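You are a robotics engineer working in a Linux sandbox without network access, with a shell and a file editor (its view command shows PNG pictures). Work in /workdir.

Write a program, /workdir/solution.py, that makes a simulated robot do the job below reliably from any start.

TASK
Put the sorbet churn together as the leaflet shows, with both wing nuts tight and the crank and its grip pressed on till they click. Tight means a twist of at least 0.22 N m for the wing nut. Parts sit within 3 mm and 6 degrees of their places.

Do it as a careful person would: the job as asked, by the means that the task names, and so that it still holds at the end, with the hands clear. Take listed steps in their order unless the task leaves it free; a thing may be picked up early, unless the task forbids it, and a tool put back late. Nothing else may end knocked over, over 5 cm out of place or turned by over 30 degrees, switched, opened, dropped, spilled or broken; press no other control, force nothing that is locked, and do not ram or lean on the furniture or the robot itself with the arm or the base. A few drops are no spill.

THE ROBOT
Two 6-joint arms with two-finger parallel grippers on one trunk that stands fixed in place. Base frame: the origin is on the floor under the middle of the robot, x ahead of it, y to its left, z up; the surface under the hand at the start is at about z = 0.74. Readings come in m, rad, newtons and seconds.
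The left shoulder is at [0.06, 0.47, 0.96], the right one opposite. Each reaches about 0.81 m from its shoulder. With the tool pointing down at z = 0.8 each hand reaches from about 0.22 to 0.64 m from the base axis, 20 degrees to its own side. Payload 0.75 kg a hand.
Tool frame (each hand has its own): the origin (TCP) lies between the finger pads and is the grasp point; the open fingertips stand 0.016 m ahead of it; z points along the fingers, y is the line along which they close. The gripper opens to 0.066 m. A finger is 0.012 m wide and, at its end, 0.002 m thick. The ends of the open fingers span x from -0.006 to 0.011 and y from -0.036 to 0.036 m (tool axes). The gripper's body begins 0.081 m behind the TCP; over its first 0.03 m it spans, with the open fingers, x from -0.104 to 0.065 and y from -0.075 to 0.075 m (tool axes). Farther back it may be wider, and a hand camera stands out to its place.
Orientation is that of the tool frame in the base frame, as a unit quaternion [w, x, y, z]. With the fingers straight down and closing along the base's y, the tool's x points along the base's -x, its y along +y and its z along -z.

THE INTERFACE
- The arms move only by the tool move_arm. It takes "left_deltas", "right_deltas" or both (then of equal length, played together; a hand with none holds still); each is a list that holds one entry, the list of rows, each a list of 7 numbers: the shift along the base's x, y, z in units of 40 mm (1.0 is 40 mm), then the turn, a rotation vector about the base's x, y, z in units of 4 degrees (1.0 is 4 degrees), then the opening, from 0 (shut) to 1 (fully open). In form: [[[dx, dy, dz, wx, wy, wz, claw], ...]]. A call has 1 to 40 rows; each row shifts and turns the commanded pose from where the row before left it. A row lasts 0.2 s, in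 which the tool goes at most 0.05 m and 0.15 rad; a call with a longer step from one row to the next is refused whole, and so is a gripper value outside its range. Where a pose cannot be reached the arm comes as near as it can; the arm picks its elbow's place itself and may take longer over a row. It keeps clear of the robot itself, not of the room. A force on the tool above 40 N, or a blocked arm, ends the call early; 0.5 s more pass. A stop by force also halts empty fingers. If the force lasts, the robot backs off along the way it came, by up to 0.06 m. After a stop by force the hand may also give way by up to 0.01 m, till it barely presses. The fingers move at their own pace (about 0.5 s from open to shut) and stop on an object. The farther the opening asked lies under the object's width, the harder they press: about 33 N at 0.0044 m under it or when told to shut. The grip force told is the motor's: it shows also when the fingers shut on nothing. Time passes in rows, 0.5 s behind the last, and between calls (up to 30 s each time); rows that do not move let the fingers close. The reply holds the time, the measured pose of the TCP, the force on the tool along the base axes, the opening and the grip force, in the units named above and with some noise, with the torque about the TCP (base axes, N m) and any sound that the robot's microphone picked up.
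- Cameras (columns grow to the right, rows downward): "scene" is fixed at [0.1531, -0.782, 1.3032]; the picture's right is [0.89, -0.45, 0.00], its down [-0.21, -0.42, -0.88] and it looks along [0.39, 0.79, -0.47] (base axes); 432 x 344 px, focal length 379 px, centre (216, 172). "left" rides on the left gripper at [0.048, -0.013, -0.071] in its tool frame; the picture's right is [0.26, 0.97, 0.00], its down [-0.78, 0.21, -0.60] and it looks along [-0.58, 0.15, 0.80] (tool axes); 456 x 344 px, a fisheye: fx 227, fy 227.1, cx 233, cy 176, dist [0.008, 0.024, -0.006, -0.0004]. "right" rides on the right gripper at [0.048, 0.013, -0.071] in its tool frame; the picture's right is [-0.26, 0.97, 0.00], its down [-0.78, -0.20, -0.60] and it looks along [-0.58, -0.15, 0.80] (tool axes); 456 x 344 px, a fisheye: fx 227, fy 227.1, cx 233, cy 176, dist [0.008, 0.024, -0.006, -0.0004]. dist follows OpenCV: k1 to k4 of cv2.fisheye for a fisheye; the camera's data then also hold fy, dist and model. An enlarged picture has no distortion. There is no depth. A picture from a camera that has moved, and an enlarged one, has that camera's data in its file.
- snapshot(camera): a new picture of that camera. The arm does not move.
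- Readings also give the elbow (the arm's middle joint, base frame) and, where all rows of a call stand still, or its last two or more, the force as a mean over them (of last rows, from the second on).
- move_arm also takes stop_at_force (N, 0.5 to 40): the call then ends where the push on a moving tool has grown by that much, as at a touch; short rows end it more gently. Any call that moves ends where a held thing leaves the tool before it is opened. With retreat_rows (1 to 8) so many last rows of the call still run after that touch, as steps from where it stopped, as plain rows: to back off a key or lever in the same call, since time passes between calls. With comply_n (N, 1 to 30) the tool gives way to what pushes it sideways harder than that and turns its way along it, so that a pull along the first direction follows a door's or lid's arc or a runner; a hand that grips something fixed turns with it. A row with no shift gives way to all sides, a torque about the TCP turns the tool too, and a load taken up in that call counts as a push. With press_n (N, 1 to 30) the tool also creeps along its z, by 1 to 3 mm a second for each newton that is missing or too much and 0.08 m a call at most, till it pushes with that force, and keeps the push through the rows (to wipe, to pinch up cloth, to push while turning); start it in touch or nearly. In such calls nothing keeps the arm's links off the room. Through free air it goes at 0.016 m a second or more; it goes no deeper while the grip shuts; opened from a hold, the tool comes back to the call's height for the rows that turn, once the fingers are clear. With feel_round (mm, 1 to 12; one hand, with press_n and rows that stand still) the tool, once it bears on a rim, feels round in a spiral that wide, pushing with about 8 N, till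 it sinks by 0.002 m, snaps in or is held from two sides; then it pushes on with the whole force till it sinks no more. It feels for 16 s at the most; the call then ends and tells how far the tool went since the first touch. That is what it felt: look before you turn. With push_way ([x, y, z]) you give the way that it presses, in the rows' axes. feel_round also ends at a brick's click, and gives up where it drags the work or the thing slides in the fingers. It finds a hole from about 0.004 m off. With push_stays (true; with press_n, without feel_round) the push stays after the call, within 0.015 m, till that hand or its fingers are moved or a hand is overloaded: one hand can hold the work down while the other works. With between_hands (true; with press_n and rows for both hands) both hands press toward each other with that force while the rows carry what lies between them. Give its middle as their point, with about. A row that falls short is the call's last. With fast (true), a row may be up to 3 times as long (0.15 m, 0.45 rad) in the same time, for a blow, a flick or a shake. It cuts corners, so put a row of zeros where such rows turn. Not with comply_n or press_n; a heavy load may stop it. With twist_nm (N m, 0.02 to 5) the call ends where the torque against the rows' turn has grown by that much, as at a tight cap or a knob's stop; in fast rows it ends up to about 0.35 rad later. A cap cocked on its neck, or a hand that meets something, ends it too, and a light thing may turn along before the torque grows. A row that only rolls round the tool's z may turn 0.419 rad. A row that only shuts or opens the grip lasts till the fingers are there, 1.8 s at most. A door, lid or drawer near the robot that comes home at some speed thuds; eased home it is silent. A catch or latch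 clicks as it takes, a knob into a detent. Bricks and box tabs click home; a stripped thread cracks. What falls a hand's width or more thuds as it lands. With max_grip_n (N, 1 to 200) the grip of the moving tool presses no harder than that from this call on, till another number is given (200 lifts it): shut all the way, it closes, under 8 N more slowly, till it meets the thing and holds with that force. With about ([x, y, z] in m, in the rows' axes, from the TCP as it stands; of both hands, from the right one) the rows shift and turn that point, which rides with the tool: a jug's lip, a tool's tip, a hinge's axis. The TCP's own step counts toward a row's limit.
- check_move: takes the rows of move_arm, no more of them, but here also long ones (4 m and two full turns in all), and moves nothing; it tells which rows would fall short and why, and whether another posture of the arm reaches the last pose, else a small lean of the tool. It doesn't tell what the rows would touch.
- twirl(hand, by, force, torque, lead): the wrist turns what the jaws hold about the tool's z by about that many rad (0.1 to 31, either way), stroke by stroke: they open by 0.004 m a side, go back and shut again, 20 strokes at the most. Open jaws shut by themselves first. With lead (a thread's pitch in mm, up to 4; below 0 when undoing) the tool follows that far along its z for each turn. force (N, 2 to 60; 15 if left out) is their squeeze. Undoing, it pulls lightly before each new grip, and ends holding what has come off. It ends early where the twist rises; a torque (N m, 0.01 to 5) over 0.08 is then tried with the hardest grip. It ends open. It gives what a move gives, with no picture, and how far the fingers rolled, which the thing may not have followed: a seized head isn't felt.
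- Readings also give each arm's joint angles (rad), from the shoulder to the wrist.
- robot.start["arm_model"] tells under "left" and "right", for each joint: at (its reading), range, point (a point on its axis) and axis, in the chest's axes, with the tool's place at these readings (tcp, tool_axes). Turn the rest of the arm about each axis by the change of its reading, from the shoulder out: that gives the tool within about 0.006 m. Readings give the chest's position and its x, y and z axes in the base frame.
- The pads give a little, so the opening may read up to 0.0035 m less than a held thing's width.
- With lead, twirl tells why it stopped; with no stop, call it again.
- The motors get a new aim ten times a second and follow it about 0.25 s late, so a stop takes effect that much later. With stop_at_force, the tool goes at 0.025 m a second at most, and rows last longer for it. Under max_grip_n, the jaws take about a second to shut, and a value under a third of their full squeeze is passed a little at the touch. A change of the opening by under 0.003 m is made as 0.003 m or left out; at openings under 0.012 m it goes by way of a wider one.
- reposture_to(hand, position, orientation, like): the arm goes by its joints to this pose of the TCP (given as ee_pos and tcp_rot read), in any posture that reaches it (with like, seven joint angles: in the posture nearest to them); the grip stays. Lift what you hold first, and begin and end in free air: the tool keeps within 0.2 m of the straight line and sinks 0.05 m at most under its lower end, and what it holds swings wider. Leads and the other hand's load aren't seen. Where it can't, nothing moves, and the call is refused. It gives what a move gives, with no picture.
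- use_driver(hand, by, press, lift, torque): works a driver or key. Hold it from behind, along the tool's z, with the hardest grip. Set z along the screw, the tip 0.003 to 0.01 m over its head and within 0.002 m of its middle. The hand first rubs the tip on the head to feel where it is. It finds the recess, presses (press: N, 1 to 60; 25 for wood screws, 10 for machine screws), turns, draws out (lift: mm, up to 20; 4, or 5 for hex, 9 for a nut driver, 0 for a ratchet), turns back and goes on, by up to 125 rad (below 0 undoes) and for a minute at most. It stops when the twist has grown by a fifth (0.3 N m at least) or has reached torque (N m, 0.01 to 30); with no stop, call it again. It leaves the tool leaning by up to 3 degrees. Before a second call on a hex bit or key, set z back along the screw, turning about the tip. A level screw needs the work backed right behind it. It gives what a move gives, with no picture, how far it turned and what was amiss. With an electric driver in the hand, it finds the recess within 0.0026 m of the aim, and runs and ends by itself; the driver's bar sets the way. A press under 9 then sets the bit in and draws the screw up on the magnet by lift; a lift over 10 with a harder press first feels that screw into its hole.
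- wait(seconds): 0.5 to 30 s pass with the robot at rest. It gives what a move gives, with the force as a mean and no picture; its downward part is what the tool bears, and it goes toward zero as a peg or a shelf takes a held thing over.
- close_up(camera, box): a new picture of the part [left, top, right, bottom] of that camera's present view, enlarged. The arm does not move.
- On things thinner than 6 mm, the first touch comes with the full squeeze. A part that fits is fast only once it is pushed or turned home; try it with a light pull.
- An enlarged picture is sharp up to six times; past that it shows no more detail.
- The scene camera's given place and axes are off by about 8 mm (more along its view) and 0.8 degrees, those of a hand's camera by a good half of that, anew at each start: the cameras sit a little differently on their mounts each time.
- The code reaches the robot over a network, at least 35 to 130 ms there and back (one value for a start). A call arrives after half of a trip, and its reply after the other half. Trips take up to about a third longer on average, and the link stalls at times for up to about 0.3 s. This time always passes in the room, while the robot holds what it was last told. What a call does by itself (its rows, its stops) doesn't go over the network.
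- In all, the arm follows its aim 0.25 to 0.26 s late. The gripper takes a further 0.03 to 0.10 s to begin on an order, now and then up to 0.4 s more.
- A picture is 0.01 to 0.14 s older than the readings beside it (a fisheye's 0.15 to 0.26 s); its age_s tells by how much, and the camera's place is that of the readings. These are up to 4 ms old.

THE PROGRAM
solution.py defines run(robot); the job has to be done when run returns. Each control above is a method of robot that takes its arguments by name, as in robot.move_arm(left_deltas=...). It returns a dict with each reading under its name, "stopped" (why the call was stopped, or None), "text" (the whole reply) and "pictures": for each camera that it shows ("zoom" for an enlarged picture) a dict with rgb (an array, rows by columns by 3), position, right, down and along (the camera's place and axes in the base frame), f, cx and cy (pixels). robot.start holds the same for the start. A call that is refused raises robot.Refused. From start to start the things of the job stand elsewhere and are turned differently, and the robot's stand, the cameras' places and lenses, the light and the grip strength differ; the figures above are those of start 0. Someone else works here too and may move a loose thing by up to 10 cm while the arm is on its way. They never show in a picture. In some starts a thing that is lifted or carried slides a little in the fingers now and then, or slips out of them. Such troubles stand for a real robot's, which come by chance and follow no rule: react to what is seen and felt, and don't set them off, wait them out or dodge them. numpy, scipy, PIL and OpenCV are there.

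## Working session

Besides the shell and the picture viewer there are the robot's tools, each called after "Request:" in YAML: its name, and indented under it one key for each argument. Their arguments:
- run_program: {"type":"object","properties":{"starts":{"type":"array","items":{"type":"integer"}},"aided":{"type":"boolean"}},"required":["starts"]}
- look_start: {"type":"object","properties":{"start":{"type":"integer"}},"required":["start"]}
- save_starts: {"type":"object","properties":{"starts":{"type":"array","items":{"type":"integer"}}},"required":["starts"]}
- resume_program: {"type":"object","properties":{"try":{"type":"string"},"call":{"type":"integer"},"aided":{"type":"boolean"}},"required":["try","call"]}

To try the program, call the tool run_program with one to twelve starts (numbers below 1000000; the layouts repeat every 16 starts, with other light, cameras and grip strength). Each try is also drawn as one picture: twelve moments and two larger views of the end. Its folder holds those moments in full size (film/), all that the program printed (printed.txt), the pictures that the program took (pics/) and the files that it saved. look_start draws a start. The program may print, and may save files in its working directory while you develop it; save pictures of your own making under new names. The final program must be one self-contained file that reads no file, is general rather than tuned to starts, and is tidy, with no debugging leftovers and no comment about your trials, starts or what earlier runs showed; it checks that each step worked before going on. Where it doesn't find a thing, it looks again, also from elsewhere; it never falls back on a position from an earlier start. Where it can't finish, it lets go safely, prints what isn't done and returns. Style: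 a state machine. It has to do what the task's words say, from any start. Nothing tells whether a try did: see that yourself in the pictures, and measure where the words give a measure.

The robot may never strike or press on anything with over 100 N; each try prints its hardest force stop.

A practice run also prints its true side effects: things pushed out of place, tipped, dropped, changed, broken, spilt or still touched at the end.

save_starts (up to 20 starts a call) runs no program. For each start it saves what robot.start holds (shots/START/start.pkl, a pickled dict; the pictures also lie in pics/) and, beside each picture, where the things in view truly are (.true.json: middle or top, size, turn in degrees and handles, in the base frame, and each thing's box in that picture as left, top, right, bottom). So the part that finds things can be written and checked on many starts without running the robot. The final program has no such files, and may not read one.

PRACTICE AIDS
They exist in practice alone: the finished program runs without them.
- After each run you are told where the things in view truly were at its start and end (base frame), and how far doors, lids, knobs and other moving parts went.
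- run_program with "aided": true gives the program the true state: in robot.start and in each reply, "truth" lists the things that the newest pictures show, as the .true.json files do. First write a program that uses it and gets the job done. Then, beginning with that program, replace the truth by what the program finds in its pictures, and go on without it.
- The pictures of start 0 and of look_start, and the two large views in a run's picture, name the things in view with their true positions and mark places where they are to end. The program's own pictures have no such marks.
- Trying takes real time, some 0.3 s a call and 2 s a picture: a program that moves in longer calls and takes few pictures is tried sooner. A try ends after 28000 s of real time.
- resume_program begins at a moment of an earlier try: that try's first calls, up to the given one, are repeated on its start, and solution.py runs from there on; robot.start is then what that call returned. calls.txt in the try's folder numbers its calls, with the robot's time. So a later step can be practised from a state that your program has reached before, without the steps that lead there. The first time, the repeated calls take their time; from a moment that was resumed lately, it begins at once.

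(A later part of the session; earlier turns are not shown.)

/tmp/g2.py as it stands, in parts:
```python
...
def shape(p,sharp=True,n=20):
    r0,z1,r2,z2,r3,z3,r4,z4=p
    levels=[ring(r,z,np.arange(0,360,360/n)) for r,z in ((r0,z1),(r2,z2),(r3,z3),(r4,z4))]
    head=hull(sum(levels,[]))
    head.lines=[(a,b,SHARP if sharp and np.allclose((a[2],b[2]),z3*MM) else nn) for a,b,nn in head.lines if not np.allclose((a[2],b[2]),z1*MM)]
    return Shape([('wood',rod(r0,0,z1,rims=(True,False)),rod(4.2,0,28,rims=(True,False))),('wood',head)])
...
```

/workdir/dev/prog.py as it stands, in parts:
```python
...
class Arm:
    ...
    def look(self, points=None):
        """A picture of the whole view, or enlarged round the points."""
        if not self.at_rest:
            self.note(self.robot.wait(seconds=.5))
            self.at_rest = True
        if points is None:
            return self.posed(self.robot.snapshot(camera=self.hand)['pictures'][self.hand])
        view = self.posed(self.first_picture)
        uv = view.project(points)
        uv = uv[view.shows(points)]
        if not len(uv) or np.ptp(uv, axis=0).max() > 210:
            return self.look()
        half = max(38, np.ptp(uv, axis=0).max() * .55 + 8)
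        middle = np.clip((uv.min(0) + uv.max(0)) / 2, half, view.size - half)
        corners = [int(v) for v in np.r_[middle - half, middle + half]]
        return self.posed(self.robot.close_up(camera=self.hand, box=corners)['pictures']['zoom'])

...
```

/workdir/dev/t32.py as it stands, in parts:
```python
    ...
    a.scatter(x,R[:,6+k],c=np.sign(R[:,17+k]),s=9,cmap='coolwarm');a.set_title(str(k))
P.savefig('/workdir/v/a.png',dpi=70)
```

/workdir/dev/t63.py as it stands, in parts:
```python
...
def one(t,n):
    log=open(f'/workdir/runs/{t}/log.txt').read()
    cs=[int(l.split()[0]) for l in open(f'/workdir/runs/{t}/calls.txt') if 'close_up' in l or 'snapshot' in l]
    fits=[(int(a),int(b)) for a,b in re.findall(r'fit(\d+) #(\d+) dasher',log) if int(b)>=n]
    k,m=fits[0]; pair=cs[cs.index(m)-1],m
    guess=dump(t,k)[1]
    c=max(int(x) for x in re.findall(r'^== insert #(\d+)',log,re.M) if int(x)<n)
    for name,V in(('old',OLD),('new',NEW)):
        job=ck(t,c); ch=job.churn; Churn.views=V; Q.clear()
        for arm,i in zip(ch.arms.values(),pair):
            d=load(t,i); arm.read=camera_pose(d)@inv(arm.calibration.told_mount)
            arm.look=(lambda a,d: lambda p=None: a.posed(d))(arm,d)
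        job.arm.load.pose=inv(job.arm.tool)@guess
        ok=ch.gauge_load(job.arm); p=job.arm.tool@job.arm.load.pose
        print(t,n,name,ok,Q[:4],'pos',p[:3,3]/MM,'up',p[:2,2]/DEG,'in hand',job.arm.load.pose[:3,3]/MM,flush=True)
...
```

Request:
run_program:
  starts: [100,101,102,103,104,105,106,107,108,109,110,111]

```text
start 100: the program ran to its end; ended at 1606 s after 1253 calls; force stops 0; side effects: none; picture: runs/053_start100/film.png
truly, at the start (base frame, m): churn tub middle [0.496, 0.068, 0.839], turned -83.0 degrees; churn can middle [0.303, -0.089, 0.804], turned 176.0 degrees; cold pack middle [0.415, -0.243, 0.814], turned 176.0 degrees; cold pack middle [0.325, 0.057, 0.814], turned -86.0 degrees; cold pack middle [0.527, -0.374, 0.814], turned -176.0 degrees; cold pack middle [0.297, 0.215, 0.814], turned 86.0 degrees; dasher middle [0.493, 0.347, 0.747], turned -79.0 degrees; can lid middle [0.493, -0.139, 0.755], turned -90.0 degrees; churn bridge middle [0.516, 0.245, 0.749], turned -179.0 degrees; brass bush middle [0.382, -0.369, 0.751], turned -75.0 degrees; wing nut middle [0.294, -0.171, 0.751], turned 8.0 degrees; wing nut middle [0.313, -0.259, 0.751], turned -74.0 degrees; crank middle [0.513, -0.321, 0.758], turned -88.0 degrees; crank grip middle [0.294, -0.334, 0.754], turned -5.0 degrees; sorbet churn leaflet middle [0.739, -0.174, 0.873], turned -88.0 degrees; folded blue t-shirt middle [0.431, -0.555, 0.771], turned -89.0 degrees
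truly, at the end (base frame, m): churn tub middle [0.391, -0.08, 0.839], turned -38.0 degrees; churn can middle [0.392, -0.079, 0.822], turned -162.0 degrees; cold pack middle [0.385, -0.017, 0.832], turned -173.0 degrees; cold pack middle [0.331, -0.087, 0.832], turned -83.0 degrees; cold pack middle [0.399, -0.141, 0.832], turned 7.0 degrees; cold pack middle [0.453, -0.073, 0.832], turned 97.0 degrees; dasher middle [0.391, -0.08, 0.861], turned -41.0 degrees; can lid middle [0.391, -0.08, 0.893], turned -90.0 degrees; churn bridge middle [0.392, -0.08, 0.921], turned 142.0 degrees; brass bush middle [0.391, -0.08, 0.925], turned 68.0 degrees; wing nut middle [0.303, -0.011, 0.935], turned 93.0 degrees; wing nut middle [0.479, -0.149, 0.935], turned -101.0 degrees; crank middle [0.369, -0.108, 0.962], turned -38.0 degrees; crank grip middle [0.345, -0.137, 0.981], turned -110.0 degrees
pick: the fingers did not get the grip
The churn is put together.

start 101: the program ran to its end; ended at 1618 s after 1178 calls; force stops 4, the hardest at 40 N; side effects: none; picture: runs/053_start101/film.png
truly, at the start (base frame, m): churn tub middle [0.613, 0.041, 0.839], turned -70.0 degrees; churn can middle [0.41, -0.144, 0.804], turned 168.0 degrees; cold pack middle [0.57, -0.29, 0.814], turned -180.0 degrees; cold pack middle [0.394, -0.026, 0.814], turned -89.0 degrees; cold pack middle [0.43, -0.27, 0.814], turned 0.0 degrees; cold pack middle [0.442, 0.118, 0.814], turned -92.0 degrees; dasher middle [0.614, 0.376, 0.747], turned -107.0 degrees; can lid middle [0.688, -0.192, 0.755], turned -59.0 degrees; churn bridge middle [0.526, 0.233, 0.749], turned 179.0 degrees; brass bush middle [0.582, -0.435, 0.751], turned -101.0 degrees; wing nut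 middle [0.771, -0.319, 0.751], turned -172.0 degrees; wing nut middle [0.503, -0.437, 0.751], turned -111.0 degrees; crank middle [0.569, -0.358, 0.758], turned -96.0 degrees; crank grip middle [0.395, -0.379, 0.753], turned 169.0 degrees
truly, at the end (base frame, m): churn tub middle [0.428, -0.1, 0.839], turned -48.0 degrees; churn can middle [0.428, -0.1, 0.822], turned -123.0 degrees; cold pack middle [0.367, -0.096, 0.832], turned -93.0 degrees; cold pack middle [0.426, -0.162, 0.832], turned -3.0 degrees; dasher middle [0.428, -0.1, 0.861], turned 131.0 degrees; can lid middle [0.428, -0.1, 0.893], turned -18.0 degrees; churn bridge middle [0.427, -0.1, 0.921], turned 132.0 degrees; brass bush middle [0.428, -0.1, 0.925], turned -4.0 degrees; wing nut middle [0.353, -0.017, 0.935], turned 86.0 degrees; wing nut middle [0.503, -0.184, 0.935], turned -76.0 degrees; crank middle [0.402, -0.125, 0.962], turned -47.0 degrees; crank grip middle [0.375, -0.151, 0.981], turned 96.0 degrees
pick: the can is not where it was
screw: something is in the way of the right hand
The churn is put together.

start 102: the program ran to its end; ended at 1508 s after 1157 calls; force stops 0; side effects: none; picture: runs/053_start102/film.png
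truly, at the start (base frame, m): churn tub middle [0.498, 0.036, 0.839], turned -103.0 degrees; churn can middle [0.34, -0.17, 0.804], turned 0.0 degrees; cold pack middle [0.47, -0.29, 0.814], turned 180.0 degrees; cold pack middle [0.302, -0.069, 0.814], turned -154.0 degrees; cold pack middle [0.327, -0.262, 0.814], turned -9.0 degrees; cold pack middle [0.295, 0.113, 0.814], turned 102.0 degrees; dasher middle [0.523, 0.374, 0.747], turned -98.0 degrees; can lid middle [0.479, -0.187, 0.755], turned -28.0 degrees; churn bridge middle [0.481, 0.241, 0.749], turned 180.0 degrees; brass bush middle [0.301, -0.321, 0.751], turned -84.0 degrees; wing nut middle [0.349, -0.441, 0.751], turned -51.0 degrees; wing nut middle [0.364, -0.361, 0.751], turned -131.0 degrees; crank middle [0.464, -0.374, 0.758], turned -79.0 degrees; crank grip middle [0.548, -0.374, 0.753], turned 156.0 degrees
truly, at the end (base frame, m): churn tub middle [0.378, -0.099, 0.839], turned -44.0 degrees; churn can middle [0.379, -0.099, 0.822], turned -16.0 degrees; cold pack middle [0.315, -0.1, 0.832], turned -88.0 degrees; cold pack middle [0.376, -0.036, 0.832], turned -179.0 degrees; cold pack middle [0.38, -0.161, 0.832], turned 1.0 degrees; cold pack middle [0.44, -0.098, 0.832], turned 92.0 degrees; dasher middle [0.379, -0.099, 0.861], turned 139.0 degrees; can lid middle [0.379, -0.099, 0.893], turned -19.0 degrees; churn bridge middle [0.378, -0.099, 0.921], turned 137.0 degrees; brass bush middle [0.378, -0.1, 0.925], turned -40.0 degrees; wing nut middle [0.298, -0.021, 0.935], turned 63.0 degrees; wing nut middle [0.459, -0.176, 0.935], turned -174.0 degrees; crank middle [0.354, -0.125, 0.962], turned -44.0 degrees; crank grip middle [0.328, -0.152, 0.981], turned -63.0 degrees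; folded blue t-shirt middle [0.431, -0.605, 0.771], turned -89.0 degrees
pick: the dasher has slipped out of the fingers
The churn is put together.

start 103: the program ran to its end; ended at 1529 s after 1134 calls; force stops 0; side effects: none; picture: runs/053_start103/film.png
truly, at the start (base frame, m): churn tub middle [0.508, -0.069, 0.839], turned -6.0 degrees; churn can middle [0.317, -0.273, 0.804], turned -10.0 degrees; cold pack middle [0.597, -0.285, 0.814], turned 51.0 degrees; cold pack middle [0.301, -0.111, 0.814], turned -162.0 degrees; cold pack middle [0.324, -0.369, 0.814], turned -1.0 degrees; cold pack middle [0.323, 0.038, 0.814], turned -85.0 degrees; dasher middle [0.471, 0.275, 0.747], turned -80.0 degrees; can lid middle [0.464, -0.302, 0.755], turned -106.0 degrees; churn bridge middle [0.489, 0.139, 0.749], turned 175.0 degrees; brass bush middle [0.594, -0.509, 0.751], turned 5.0 degrees; wing nut middle [0.378, -0.538, 0.751], turned -123.0 degrees; wing nut middle [0.297, -0.542, 0.751], turned 128.0 degrees; crank middle [0.464, -0.436, 0.751], turned -121.0 degrees; crank grip middle [0.282, -0.44, 0.753], turned 164.0 degrees; folded blue t-shirt middle [0.431, -0.705, 0.771], turned -89.0 degrees; sorbet churn leaflet middle [0.791, -0.383, 0.873], turned -85.0 degrees
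truly, at the end (base frame, m): churn tub middle [0.366, -0.079, 0.839], turned -38.0 degrees; churn can middle [0.367, -0.078, 0.822], turned -19.0 degrees; cold pack middle [0.429, -0.071, 0.832], turned 97.0 degrees; cold pack middle [0.358, -0.016, 0.832], turned -174.0 degrees; cold pack middle [0.374, -0.14, 0.832], turned 7.0 degrees; cold pack middle [0.305, -0.086, 0.832], turned -83.0 degrees; dasher middle [0.367, -0.079, 0.861], turned -36.0 degrees; can lid middle [0.367, -0.079, 0.893], turned -70.0 degrees; churn bridge middle [0.367, -0.08, 0.921], turned 142.0 degrees; brass bush middle [0.366, -0.08, 0.925], turned 33.0 degrees; wing nut middle [0.278, -0.01, 0.935], turned -152.0 degrees; wing nut middle [0.454, -0.148, 0.935], turned 128.0 degrees; crank middle [0.344, -0.108, 0.962], turned -38.0 degrees; crank grip middle [0.321, -0.137, 0.981], turned -84.0 degrees; folded blue t-shirt middle [0.431, -0.705, 0.771], turned -89.0 degrees
The churn is put together.

start 104: the program ran to its end; ended at 1527 s after 1159 calls; force stops 0; side effects: none; picture: runs/053_start104/film.png
truly, at the start (base frame, m): churn tub middle [0.485, 0.005, 0.839], turned -98.0 degrees; churn can middle [0.269, -0.181, 0.804], turned -36.0 degrees; cold pack middle [0.444, -0.292, 0.814], turned 78.0 degrees; cold pack middle [0.289, -0.047, 0.814], turned -87.0 degrees; cold pack middle [0.335, -0.353, 0.814], turned -7.0 degrees; cold pack middle [0.29, 0.064, 0.814], turned 15.0 degrees; dasher middle [0.52, 0.282, 0.747], turned -83.0 degrees; can lid middle [0.567, -0.244, 0.755], turned 129.0 degrees; churn bridge middle [0.395, 0.185, 0.749], turned -178.0 degrees; brass bush middle [0.346, -0.497, 0.751], turned -11.0 degrees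; wing nut middle [0.581, -0.462, 0.751], turned -29.0 degrees; wing nut middle [0.506, -0.487, 0.751], turned 132.0 degrees; crank middle [0.497, -0.39, 0.758], turned -75.0 degrees; crank grip middle [0.378, -0.433, 0.753], turned -133.0 degrees
truly, at the end (base frame, m): churn tub middle [0.369, -0.092, 0.839], turned -45.0 degrees; churn can middle [0.37, -0.092, 0.822], turned -38.0 degrees; cold pack middle [0.433, -0.092, 0.832], turned 91.0 degrees; cold pack middle [0.306, -0.09, 0.832], turned -90.0 degrees; cold pack middle [0.369, -0.03, 0.832], turned 179.0 degrees; cold pack middle [0.369, -0.154, 0.832], turned 0.0 degrees; dasher middle [0.37, -0.091, 0.861], turned 133.0 degrees; can lid middle [0.37, -0.091, 0.893], turned 149.0 degrees; churn bridge middle [0.369, -0.091, 0.921], turned 135.0 degrees; brass bush middle [0.369, -0.091, 0.925], turned 63.0 degrees; wing nut middle [0.29, -0.013, 0.935], turned 19.0 degrees; wing nut middle [0.449, -0.171, 0.935], turned 175.0 degrees; crank middle [0.345, -0.116, 0.962], turned -45.0 degrees; crank grip middle [0.318, -0.143, 0.981], turned -180.0 degrees; folded blue t-shirt middle [0.431, -0.655, 0.771], turned -89.0 degrees
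The churn is put together.

start 105: the program ran to its end; ended at 1655 s after 1233 calls; force stops 0; side effects: none; picture: runs/053_start105/film.png
truly, at the start (base frame, m): churn tub middle [0.5, 0.11, 0.839], turned -81.0 degrees; churn can middle [0.331, -0.111, 0.804], turned -128.0 degrees; cold pack middle [0.471, -0.233, 0.814], turned -173.0 degrees; cold pack middle [0.313, 0.01, 0.814], turned -31.0 degrees; cold pack middle [0.327, -0.257, 0.814], turned 12.0 degrees; cold pack middle [0.318, 0.134, 0.814], turned -9.0 degrees; dasher middle [0.467, 0.372, 0.747], turned -82.0 degrees; can lid middle [0.489, -0.123, 0.755], turned -85.0 degrees; churn bridge middle [0.284, 0.305, 0.749], turned 83.0 degrees; brass bush middle [0.535, -0.303, 0.751], turned -83.0 degrees; wing nut middle [0.594, -0.394, 0.751], turned 52.0 degrees; wing nut middle [0.603, -0.332, 0.751], turned -84.0 degrees; crank middle [0.438, -0.338, 0.751], turned -80.0 degrees; crank grip middle [0.347, -0.352, 0.754], turned -172.0 degrees; sorbet churn leaflet middle [0.777, -0.169, 0.873], turned -101.0 degrees; folded blue t-shirt middle [0.431, -0.555, 0.771], turned -89.0 degrees
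truly, at the end (base frame, m): churn tub middle [0.37, -0.063, 0.839], turned -48.0 degrees; churn can middle [0.369, -0.063, 0.822], turned -84.0 degrees; cold pack middle [0.306, -0.06, 0.832], turned -92.0 degrees; cold pack middle [0.368, -0.126, 0.832], turned -3.0 degrees; cold pack middle [0.433, -0.066, 0.832], turned 88.0 degrees; cold pack middle [0.372, -0.001, 0.832], turned 178.0 degrees; dasher middle [0.369, -0.063, 0.861], turned -47.0 degrees; can lid middle [0.369, -0.063, 0.893], turned -73.0 degrees; churn bridge middle [0.369, -0.063, 0.921], turned -48.0 degrees; brass bush middle [0.369, -0.064, 0.925], turned 34.0 degrees; wing nut middle [0.445, -0.146, 0.935], turned 16.0 degrees; wing nut middle [0.294, 0.02, 0.935], turned 91.0 degrees; crank middle [0.343, -0.088, 0.962], turned -47.0 degrees; crank grip middle [0.315, -0.113, 0.981], turned -102.0 degrees
The churn is put together.

start 106: the program ran to its end; ended at 1536 s after 1229 calls; force stops 0; side effects: none; picture: runs/053_start106/film.png
truly, at the start (base frame, m): churn tub middle [0.576, -0.04, 0.839], turned -173.0 degrees; churn can middle [0.39, -0.22, 0.804], turned 0.0 degrees; cold pack middle [0.507, -0.236, 0.814], turned -83.0 degrees; cold pack middle [0.346, 0.001, 0.814], turned 43.0 degrees; cold pack middle [0.378, -0.314, 0.814], turned -3.0 degrees; cold pack middle [0.314, -0.205, 0.814], turned 90.0 degrees; dasher middle [0.511, 0.242, 0.747], turned -87.0 degrees; can lid middle [0.638, -0.26, 0.755], turned 144.0 degrees; churn bridge middle [0.46, 0.125, 0.749], turned -178.0 degrees; brass bush middle [0.472, -0.475, 0.751], turned -59.0 degrees; wing nut middle [0.687, -0.405, 0.751], turned -58.0 degrees; wing nut middle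 [0.359, -0.394, 0.751], turned -105.0 degrees; crank middle [0.557, -0.426, 0.758], turned -90.0 degrees; crank grip middle [0.433, -0.381, 0.754], turned 168.0 degrees
truly, at the end (base frame, m): churn tub middle [0.378, -0.09, 0.839], turned 139.0 degrees; churn can middle [0.379, -0.09, 0.822], turned 35.0 degrees; cold pack middle [0.316, -0.093, 0.832], turned -86.0 degrees; cold pack middle [0.373, -0.027, 0.832], turned -175.0 degrees; cold pack middle [0.383, -0.151, 0.832], turned 4.0 degrees; cold pack middle [0.44, -0.085, 0.832], turned 95.0 degrees; dasher middle [0.38, -0.09, 0.861], turned 139.0 degrees; can lid middle [0.38, -0.09, 0.893], turned 177.0 degrees; churn bridge middle [0.379, -0.09, 0.921], turned 139.0 degrees; brass bush middle [0.38, -0.09, 0.925], turned -41.0 degrees; wing nut middle [0.294, -0.017, 0.935], turned -99.0 degrees; wing nut middle [0.463, -0.163, 0.935], turned -162.0 degrees; crank middle [0.357, -0.117, 0.962], turned -40.0 degrees; crank grip middle [0.333, -0.146, 0.981], turned -102.0 degrees
The churn is put together.

start 107: the program ran to its end; ended at 829 s after 566 calls; force stops 0; side effects: none; picture: runs/053_start107/film.png
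truly, at the start (base frame, m): churn tub middle [0.551, -0.045, 0.839], turned -98.0 degrees; churn can middle [0.345, -0.278, 0.804], turned 94.0 degrees; cold pack middle [0.464, -0.306, 0.814], turned -179.0 degrees; cold pack middle [0.377, -0.157, 0.814], turned 88.0 degrees; cold pack middle [0.387, -0.375, 0.814], turned -3.0 degrees; cold pack middle [0.349, -0.025, 0.814], turned 80.0 degrees; dasher middle [0.564, 0.274, 0.747], turned -70.0 degrees; can lid middle [0.633, -0.339, 0.755], turned 79.0 degrees; churn bridge middle [0.439, 0.147, 0.749], turned 177.0 degrees; brass bush middle [0.651, -0.432, 0.751], turned 159.0 degrees; wing nut middle [0.626, -0.527, 0.751], turned -86.0 degrees; wing nut middle [0.47, -0.546, 0.751], turned 72.0 degrees; crank middle [0.479, -0.473, 0.758], turned -83.0 degrees; crank grip middle [0.385, -0.446, 0.753], turned -167.0 degrees
truly, at the end (base frame, m): churn tub middle [0.376, -0.087, 0.839], turned -42.0 degrees; churn can middle [0.376, -0.087, 0.822], turned 96.0 degrees; cold pack middle [0.314, -0.091, 0.832], turned -87.0 degrees; cold pack middle [0.373, -0.026, 0.832], turned -177.0 degrees; cold pack middle [0.38, -0.149, 0.832], turned 4.0 degrees; cold pack middle [0.44, -0.084, 0.832], turned 95.0 degrees; dasher middle [0.468, -0.252, 0.747], turned -6.0 degrees; can lid middle [0.633, -0.339, 0.755], turned 79.0 degrees; churn bridge middle [0.439, 0.147, 0.749], turned 177.0 degrees; brass bush middle [0.651, -0.432, 0.751], turned 159.0 degrees; wing nut middle [0.626, -0.527, 0.751], turned -86.0 degrees; wing nut middle [0.47, -0.546, 0.751], turned 72.0 degrees; crank middle [0.479, -0.473, 0.758], turned -83.0 degrees; crank grip middle [0.385, -0.446, 0.753], turned -167.0 degrees
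insert: the dasher does not sit in the fingers as it should
insert: the dasher does not sit in the fingers as it should
insert: the dasher does not sit in the fingers as it should
put_back: there is no place to set the dasher down
insert: the dasher does not sit in the fingers as it should
insert: the dasher does not sit in the fingers as it should
put_back: there is no place to set the dasher down
insert: the dasher does not sit in the fingers as it should
finish: there is no place to set the dasher down
Not fitted: dasher, lid, bridge, bush, nut, nut, crank, grip

start 108: the program ran to its end; ended at 1921 s after 1420 calls; force stops 3, the hardest at 40 N; side effects: none; picture: runs/053_start108/film.png
truly, at the start (base frame, m): churn tub middle [0.448, 0.064, 0.839], turned -89.0 degrees; churn can middle [0.283, -0.183, 0.804], turned -13.0 degrees; cold pack middle [0.439, -0.291, 0.814], turned 174.0 degrees; cold pack middle [0.277, -0.005, 0.814], turned 167.0 degrees; cold pack middle [0.279, -0.272, 0.814], turned -1.0 degrees; cold pack middle [0.26, 0.145, 0.814], turned -121.0 degrees; dasher middle [0.439, 0.348, 0.747], turned -78.0 degrees; can lid middle [0.463, -0.149, 0.755], turned -17.0 degrees; churn bridge middle [0.38, 0.248, 0.749], turned 179.0 degrees; brass bush middle [0.329, -0.365, 0.751], turned 50.0 degrees; wing nut middle [0.543, -0.325, 0.751], turned -56.0 degrees; wing nut middle [0.25, -0.087, 0.751], turned -166.0 degrees; crank middle [0.424, -0.409, 0.751], turned -24.0 degrees; crank grip middle [0.534, -0.447, 0.753], turned -45.0 degrees; sorbet churn leaflet middle [0.726, -0.245, 0.873], turned -77.0 degrees
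truly, at the end (base frame, m): churn tub middle [0.368, -0.104, 0.839], turned -42.0 degrees; churn can middle [0.369, -0.105, 0.822], turned -15.0 degrees; cold pack middle [0.365, -0.041, 0.832], turned -177.0 degrees; cold pack middle [0.306, -0.107, 0.832], turned -87.0 degrees; cold pack middle [0.37, -0.167, 0.832], turned 2.0 degrees; cold pack middle [0.433, -0.1, 0.832], turned 95.0 degrees; dasher middle [0.368, -0.105, 0.861], turned -45.0 degrees; can lid middle [0.368, -0.104, 0.893], turned 47.0 degrees; churn bridge middle [0.368, -0.105, 0.921], turned -42.0 degrees; brass bush middle [0.367, -0.104, 0.925], turned 112.0 degrees; wing nut middle [0.451, -0.18, 0.935], turned 2.0 degrees; wing nut middle [0.286, -0.029, 0.935], turned -163.0 degrees; crank middle [0.343, -0.13, 0.962], turned -43.0 degrees; crank grip middle [0.51, -0.548, 0.753], turned -120.0 degrees; folded blue t-shirt middle [0.381, -0.605, 0.771], turned -89.0 degrees; folded blue t-shirt middle [0.38, -0.613, 0.75], turned -91.0 degrees
adjust: the pack has slipped out of the fingers
insert: the bridge cannot be brought to its place as it is held
pick: the grip has slipped out of the fingers
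choose: the grip seems to lie where no hand can move it
choose: the grip seems to lie where no hand can move it
choose: the grip seems to lie where no hand can move it
choose: the grip seems to lie where no hand can move it
choose: the grip seems to lie where no hand can move it
choose: the grip seems to lie where no hand can move it
choose: the grip seems to lie where no hand can move it
Not fitted: grip

start 109: the program ran to its end; ended at 1737 s after 1260 calls; force stops 0; side effects: none; picture: runs/053_start109/film.png
truly, at the start (base frame, m): churn tub middle [0.539, 0.152, 0.839], turned -84.0 degrees; churn can middle [0.379, -0.062, 0.804], turned 18.0 degrees; cold pack middle [0.617, -0.202, 0.814], turned 172.0 degrees; cold pack middle [0.354, 0.069, 0.814], turned 100.0 degrees; cold pack middle [0.378, -0.16, 0.814], turned 2.0 degrees; cold pack middle [0.374, 0.231, 0.814], turned 84.0 degrees; dasher middle [0.537, 0.477, 0.747], turned -113.0 degrees; can lid middle [0.618, -0.097, 0.755], turned 72.0 degrees; churn bridge middle [0.515, 0.346, 0.749], turned 179.0 degrees; brass bush middle [0.42, -0.239, 0.751], turned 167.0 degrees; wing nut middle [0.375, -0.308, 0.751], turned 99.0 degrees; wing nut middle [0.468, -0.334, 0.751], turned 179.0 degrees; crank middle [0.505, -0.263, 0.758], turned -84.0 degrees; crank grip middle [0.347, -0.245, 0.754], turned -152.0 degrees
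truly, at the end (base frame, m): churn tub middle [0.373, -0.089, 0.839], turned -38.0 degrees; churn can middle [0.374, -0.089, 0.822], turned -5.0 degrees; cold pack middle [0.367, -0.027, 0.832], turned -173.0 degrees; cold pack middle [0.311, -0.098, 0.832], turned -84.0 degrees; cold pack middle [0.379, -0.151, 0.832], turned 7.0 degrees; cold pack middle [0.434, -0.082, 0.832], turned 95.0 degrees; dasher middle [0.373, -0.089, 0.861], turned 138.0 degrees; can lid middle [0.373, -0.089, 0.893], turned 93.0 degrees; churn bridge middle [0.373, -0.09, 0.921], turned 142.0 degrees; brass bush middle [0.373, -0.091, 0.925], turned -153.0 degrees; wing nut middle [0.461, -0.159, 0.935], turned 25.0 degrees; wing nut middle [0.285, -0.02, 0.935], turned -138.0 degrees; crank middle [0.351, -0.118, 0.961], turned -38.0 degrees; crank grip middle [0.327, -0.148, 0.98], turned 23.0 degrees
pick: the grip is not where it was
The churn is put together.

start 110: the program ran to its end; ended at 1537 s after 1165 calls; force stops 0; side effects: none; picture: runs/053_start110/film.png
truly, at the start (base frame, m): churn tub middle [0.465, 0.032, 0.839], turned -99.0 degrees; churn can middle [0.272, -0.176, 0.804], turned 6.0 degrees; cold pack middle [0.408, -0.2, 0.814], turned -121.0 degrees; cold pack middle [0.266, -0.07, 0.814], turned -19.0 degrees; cold pack middle [0.28, -0.27, 0.814], turned 0.0 degrees; cold pack middle [0.267, 0.111, 0.814], turned 46.0 degrees; dasher middle [0.428, 0.373, 0.747], turned -63.0 degrees; can lid middle [0.531, -0.263, 0.755], turned 7.0 degrees; churn bridge middle [0.329, 0.244, 0.749], turned 180.0 degrees; brass bush middle [0.289, -0.4, 0.751], turned -90.0 degrees; wing nut middle [0.312, -0.343, 0.751], turned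 -7.0 degrees; wing nut middle [0.401, -0.444, 0.751], turned 105.0 degrees; crank middle [0.495, -0.411, 0.751], turned 15.0 degrees; crank grip middle [0.221, -0.349, 0.753], turned -178.0 degrees
truly, at the end (base frame, m): churn tub middle [0.375, -0.094, 0.839], turned -41.0 degrees; churn can middle [0.376, -0.094, 0.822], turned 24.0 degrees; cold pack middle [0.314, -0.097, 0.832], turned -86.0 degrees; cold pack middle [0.437, -0.089, 0.832], turned 95.0 degrees; cold pack middle [0.38, -0.154, 0.832], turned 4.0 degrees; cold pack middle [0.371, -0.032, 0.832], turned -177.0 degrees; dasher middle [0.375, -0.094, 0.861], turned -42.0 degrees; can lid middle [0.375, -0.093, 0.893], turned 25.0 degrees; churn bridge middle [0.375, -0.094, 0.921], turned -41.0 degrees; brass bush middle [0.375, -0.094, 0.925], turned -131.0 degrees; wing nut middle [0.291, -0.02, 0.935], turned 50.0 degrees; wing nut middle [0.459, -0.168, 0.935], turned -174.0 degrees; crank middle [0.351, -0.12, 0.962], turned -43.0 degrees; crank grip middle [0.325, -0.147, 0.981], turned -113.0 degrees; folded blue t-shirt middle [0.381, -0.605, 0.771], turned -89.0 degrees; folded blue t-shirt middle [0.38, -0.613, 0.75], turned -91.0 degrees
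The churn is put together.

start 111: the program ran to its end; ended at 1736 s after 1275 calls; force stops 0; side effects: none; picture: runs/053_start111/film.png
truly, at the start (base frame, m): churn tub middle [0.464, -0.052, 0.839], turned 2.0 degrees; churn can middle [0.287, -0.224, 0.804], turned -5.0 degrees; cold pack middle [0.403, -0.321, 0.814], turned 169.0 degrees; cold pack middle [0.232, -0.078, 0.814], turned -75.0 degrees; cold pack middle [0.272, -0.328, 0.814], turned -15.0 degrees; cold pack middle [0.228, 0.101, 0.814], turned -100.0 degrees; dasher middle [0.374, 0.243, 0.747], turned -99.0 degrees; can lid middle [0.526, -0.311, 0.755], turned -92.0 degrees; churn bridge middle [0.427, 0.1, 0.749], turned -1.0 degrees; brass bush middle [0.555, -0.491, 0.751], turned -95.0 degrees; wing nut middle [0.346, -0.471, 0.751], turned 132.0 degrees; wing nut middle [0.271, -0.485, 0.751], turned 108.0 degrees; crank middle [0.469, -0.446, 0.751], turned 55.0 degrees; crank grip middle [0.227, -0.414, 0.753], turned -140.0 degrees; sorbet churn leaflet middle [0.72, -0.278, 0.873], turned -87.0 degrees
truly, at the end (base frame, m): churn tub middle [0.376, -0.083, 0.839], turned -40.0 degrees; churn can middle [0.376, -0.083, 0.822], turned -27.0 degrees; cold pack middle [0.371, -0.021, 0.832], turned -175.0 degrees; cold pack middle [0.315, -0.089, 0.832], turned -85.0 degrees; cold pack middle [0.381, -0.144, 0.832], turned 5.0 degrees; cold pack middle [0.438, -0.077, 0.832], turned 95.0 degrees; dasher middle [0.375, -0.083, 0.861], turned -37.0 degrees; can lid middle [0.375, -0.082, 0.893], turned -58.0 degrees; churn bridge middle [0.375, -0.082, 0.921], turned -40.0 degrees; brass bush middle [0.375, -0.082, 0.925], turned -110.0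 degrees; wing nut middle [0.29, -0.011, 0.935], turned -147.0 degrees; wing nut middle [0.462, -0.155, 0.935], turned -159.0 degrees; crank middle [0.352, -0.11, 0.962], turned -39.0 degrees; crank grip middle [0.328, -0.139, 0.981], turned 137.0 degrees; folded blue t-shirt middle [0.381, -0.655, 0.771], turned -89.0 degrees; folded blue t-shirt middle [0.38, -0.663, 0.75], turned -91.0 degrees
screw: the right arm stopped: stopped in row 2 (right hand): the arm was blocked (hand on something outside); the commanded pose is now the measured one
The churn is put together.
```

View /workdir/runs/053_start107/film.png

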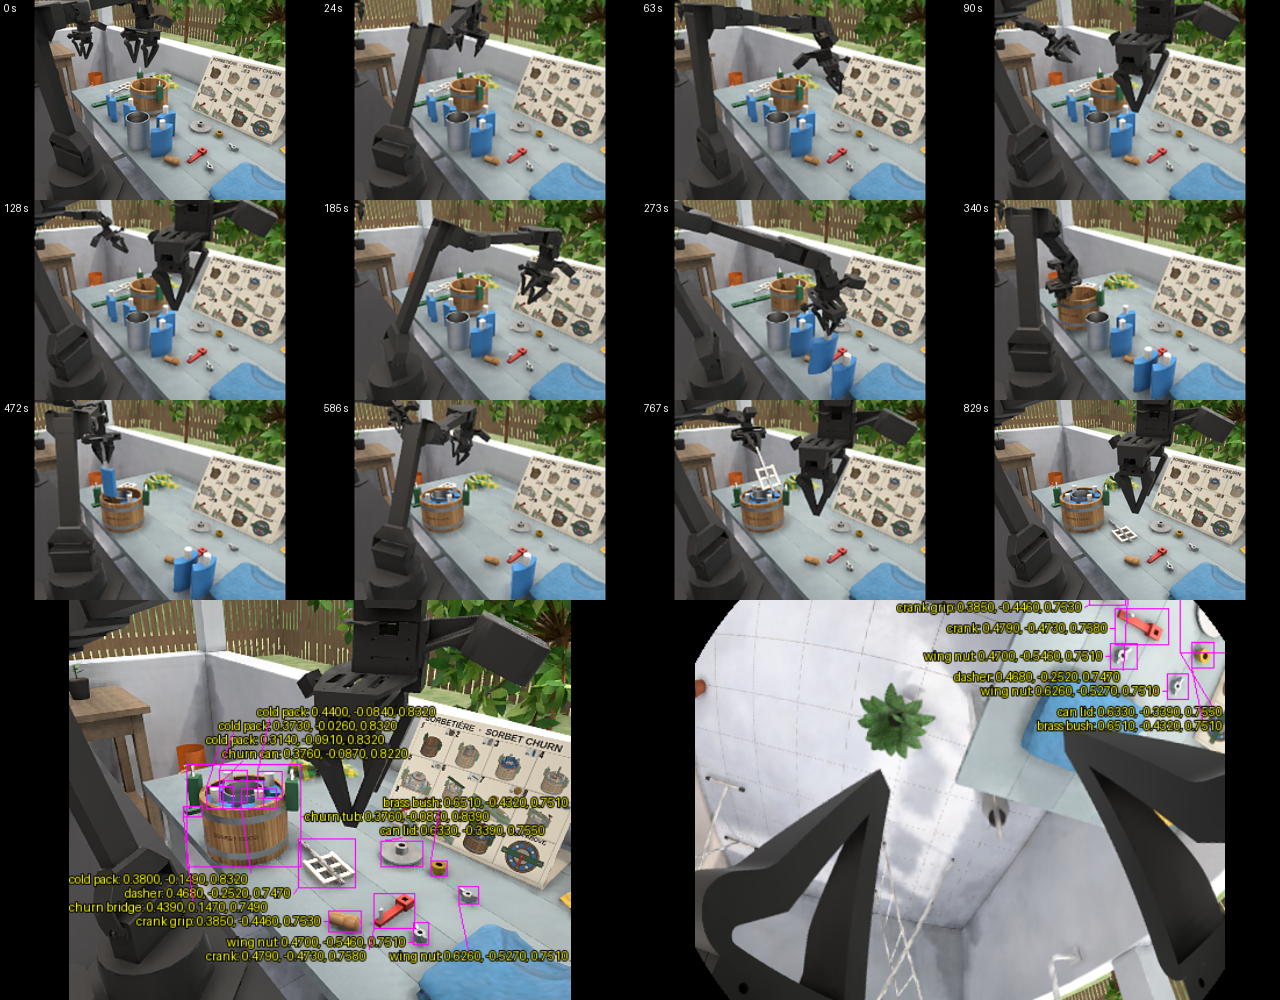

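```bash
cd /workdir; cat > dev/pics.py <<'E'
import sys,glob,cv2,numpy as np
t=sys.argv[1];a,b=int(sys.argv[2]),int(sys.argv[3]);cols=int(sys.argv[4]) if len(sys.argv)>4 else 5
fs=sorted([f for f in glob.glob(f'/workdir/runs/{t}/pics/*.png') if not f.split('/')[-1].startswith('000')],key=lambda f:int(f.split('/')[-1].split('_')[0]))
cs=[int(l.split()[0]) for l in open(f'/workdir/runs/{t}/calls.txt') if 'close_up' in l or 'snapshot' in l]
ims=[]
for f,c in zip(fs,cs):
    if a<=c<=b:
        im=cv2.imread(f);k=340/max(im.shape[:2]);im=cv2.resize(im,None,fx=k,fy=k,interpolation=cv2.INTER_AREA)
        im=cv2.copyMakeBorder(im,0,340-im.shape[0],0,340-im.shape[1],0);cv2.putText(im,f'{c} '+f.split('_')[-1][:-4],(4,18),0,.6,(0,0,255),2);ims.append(im)
ims+=[ims[0]*0]*(-len(ims)%cols)
cv2.imwrite('/workdir/v/a.png',np.vstack([np.hstack(ims[i:i+cols]) for i in range(0,len(ims),cols)]));print(len(ims))
E
grep "close_up\|snapshot" runs/053_start107/calls.txt | tail -34 | tr '\n' ';'; python3 dev/pics.py 053_start107 470 530
```

```text
426 603.9 s close_up;429 614.0 s snapshot;430 614.3 s close_up;435 618.5 s snapshot;436 618.8 s close_up;448 631.3 s snapshot;449 631.6 s close_up;462 646.6 s close_up;463 647.0 s close_up;467 656.6 s close_up;486 681.1 s close_up;488 682.6 s close_up;491 687.7 s snapshot;506 708.2 s close_up;516 728.0 s close_up;519 734.3 s close_up;521 735.9 s close_up;522 739.2 s close_up;524 743.8 s close_up;526 745.4 s close_up;529 750.9 s close_up;531 755.4 s close_up;533 756.9 s close_up;534 760.3 s close_up;536 767.2 s close_up;540 775.1 s close_up;542 776.6 s close_up;543 779.0 s close_up;545 782.9 s close_up;547 784.5 s close_up;548 786.9 s close_up;550 793.6 s close_up;554 802.1 s close_up;556 803.7 s close_up;15
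```

```bash
cd /workdir && python3 dev/pics.py 053_start107 491 556 5; sed -n '490,536p' runs/053_start107/calls.txt | cut -c1-150 | tr '\n' ';'
```

```text
25
490 687.6 s wait;491 687.7 s snapshot;492 688.9 s move_arm;493 689.9 s move_arm;494 690.7 s move_arm;495 691.6 s move_arm;496 692.4 s move_arm;497 693.5 s move_arm;498 696.9 s move_arm;499 698.5 s move_arm;500 700.2 s move_arm;501 701.8 s move_arm;502 703.5 s move_arm;503 705.2 s move_arm;504 706.8 s move_arm;505 708.0 s wait;506 708.2 s close_up;507 711.6 s move_arm;508 716.8 s move_arm;509 718.5 s move_arm;510 720.1 s move_arm;511 721.7 s move_arm;512 723.4 s move_arm;513 725.0 s move_arm;514 726.7 s move_arm;515 727.9 s wait;516 728.0 s close_up;517 733.0 s move_arm;518 734.1 s wait;519 734.3 s close_up;520 735.7 s wait;521 735.9 s close_up;522 739.2 s close_up;523 743.7 s move_arm;524 743.8 s close_up;525 745.2 s wait;526 745.4 s close_up;527 749.5 s move_arm;528 750.7 s wait;529 750.9 s close_up;530 755.1 s move_arm;531 755.4 s close_up;532 756.8 s wait;533 756.9 s close_up;534 760.3 s close_up;535 766.8 s move_arm;536 767.2 s close_up;
```

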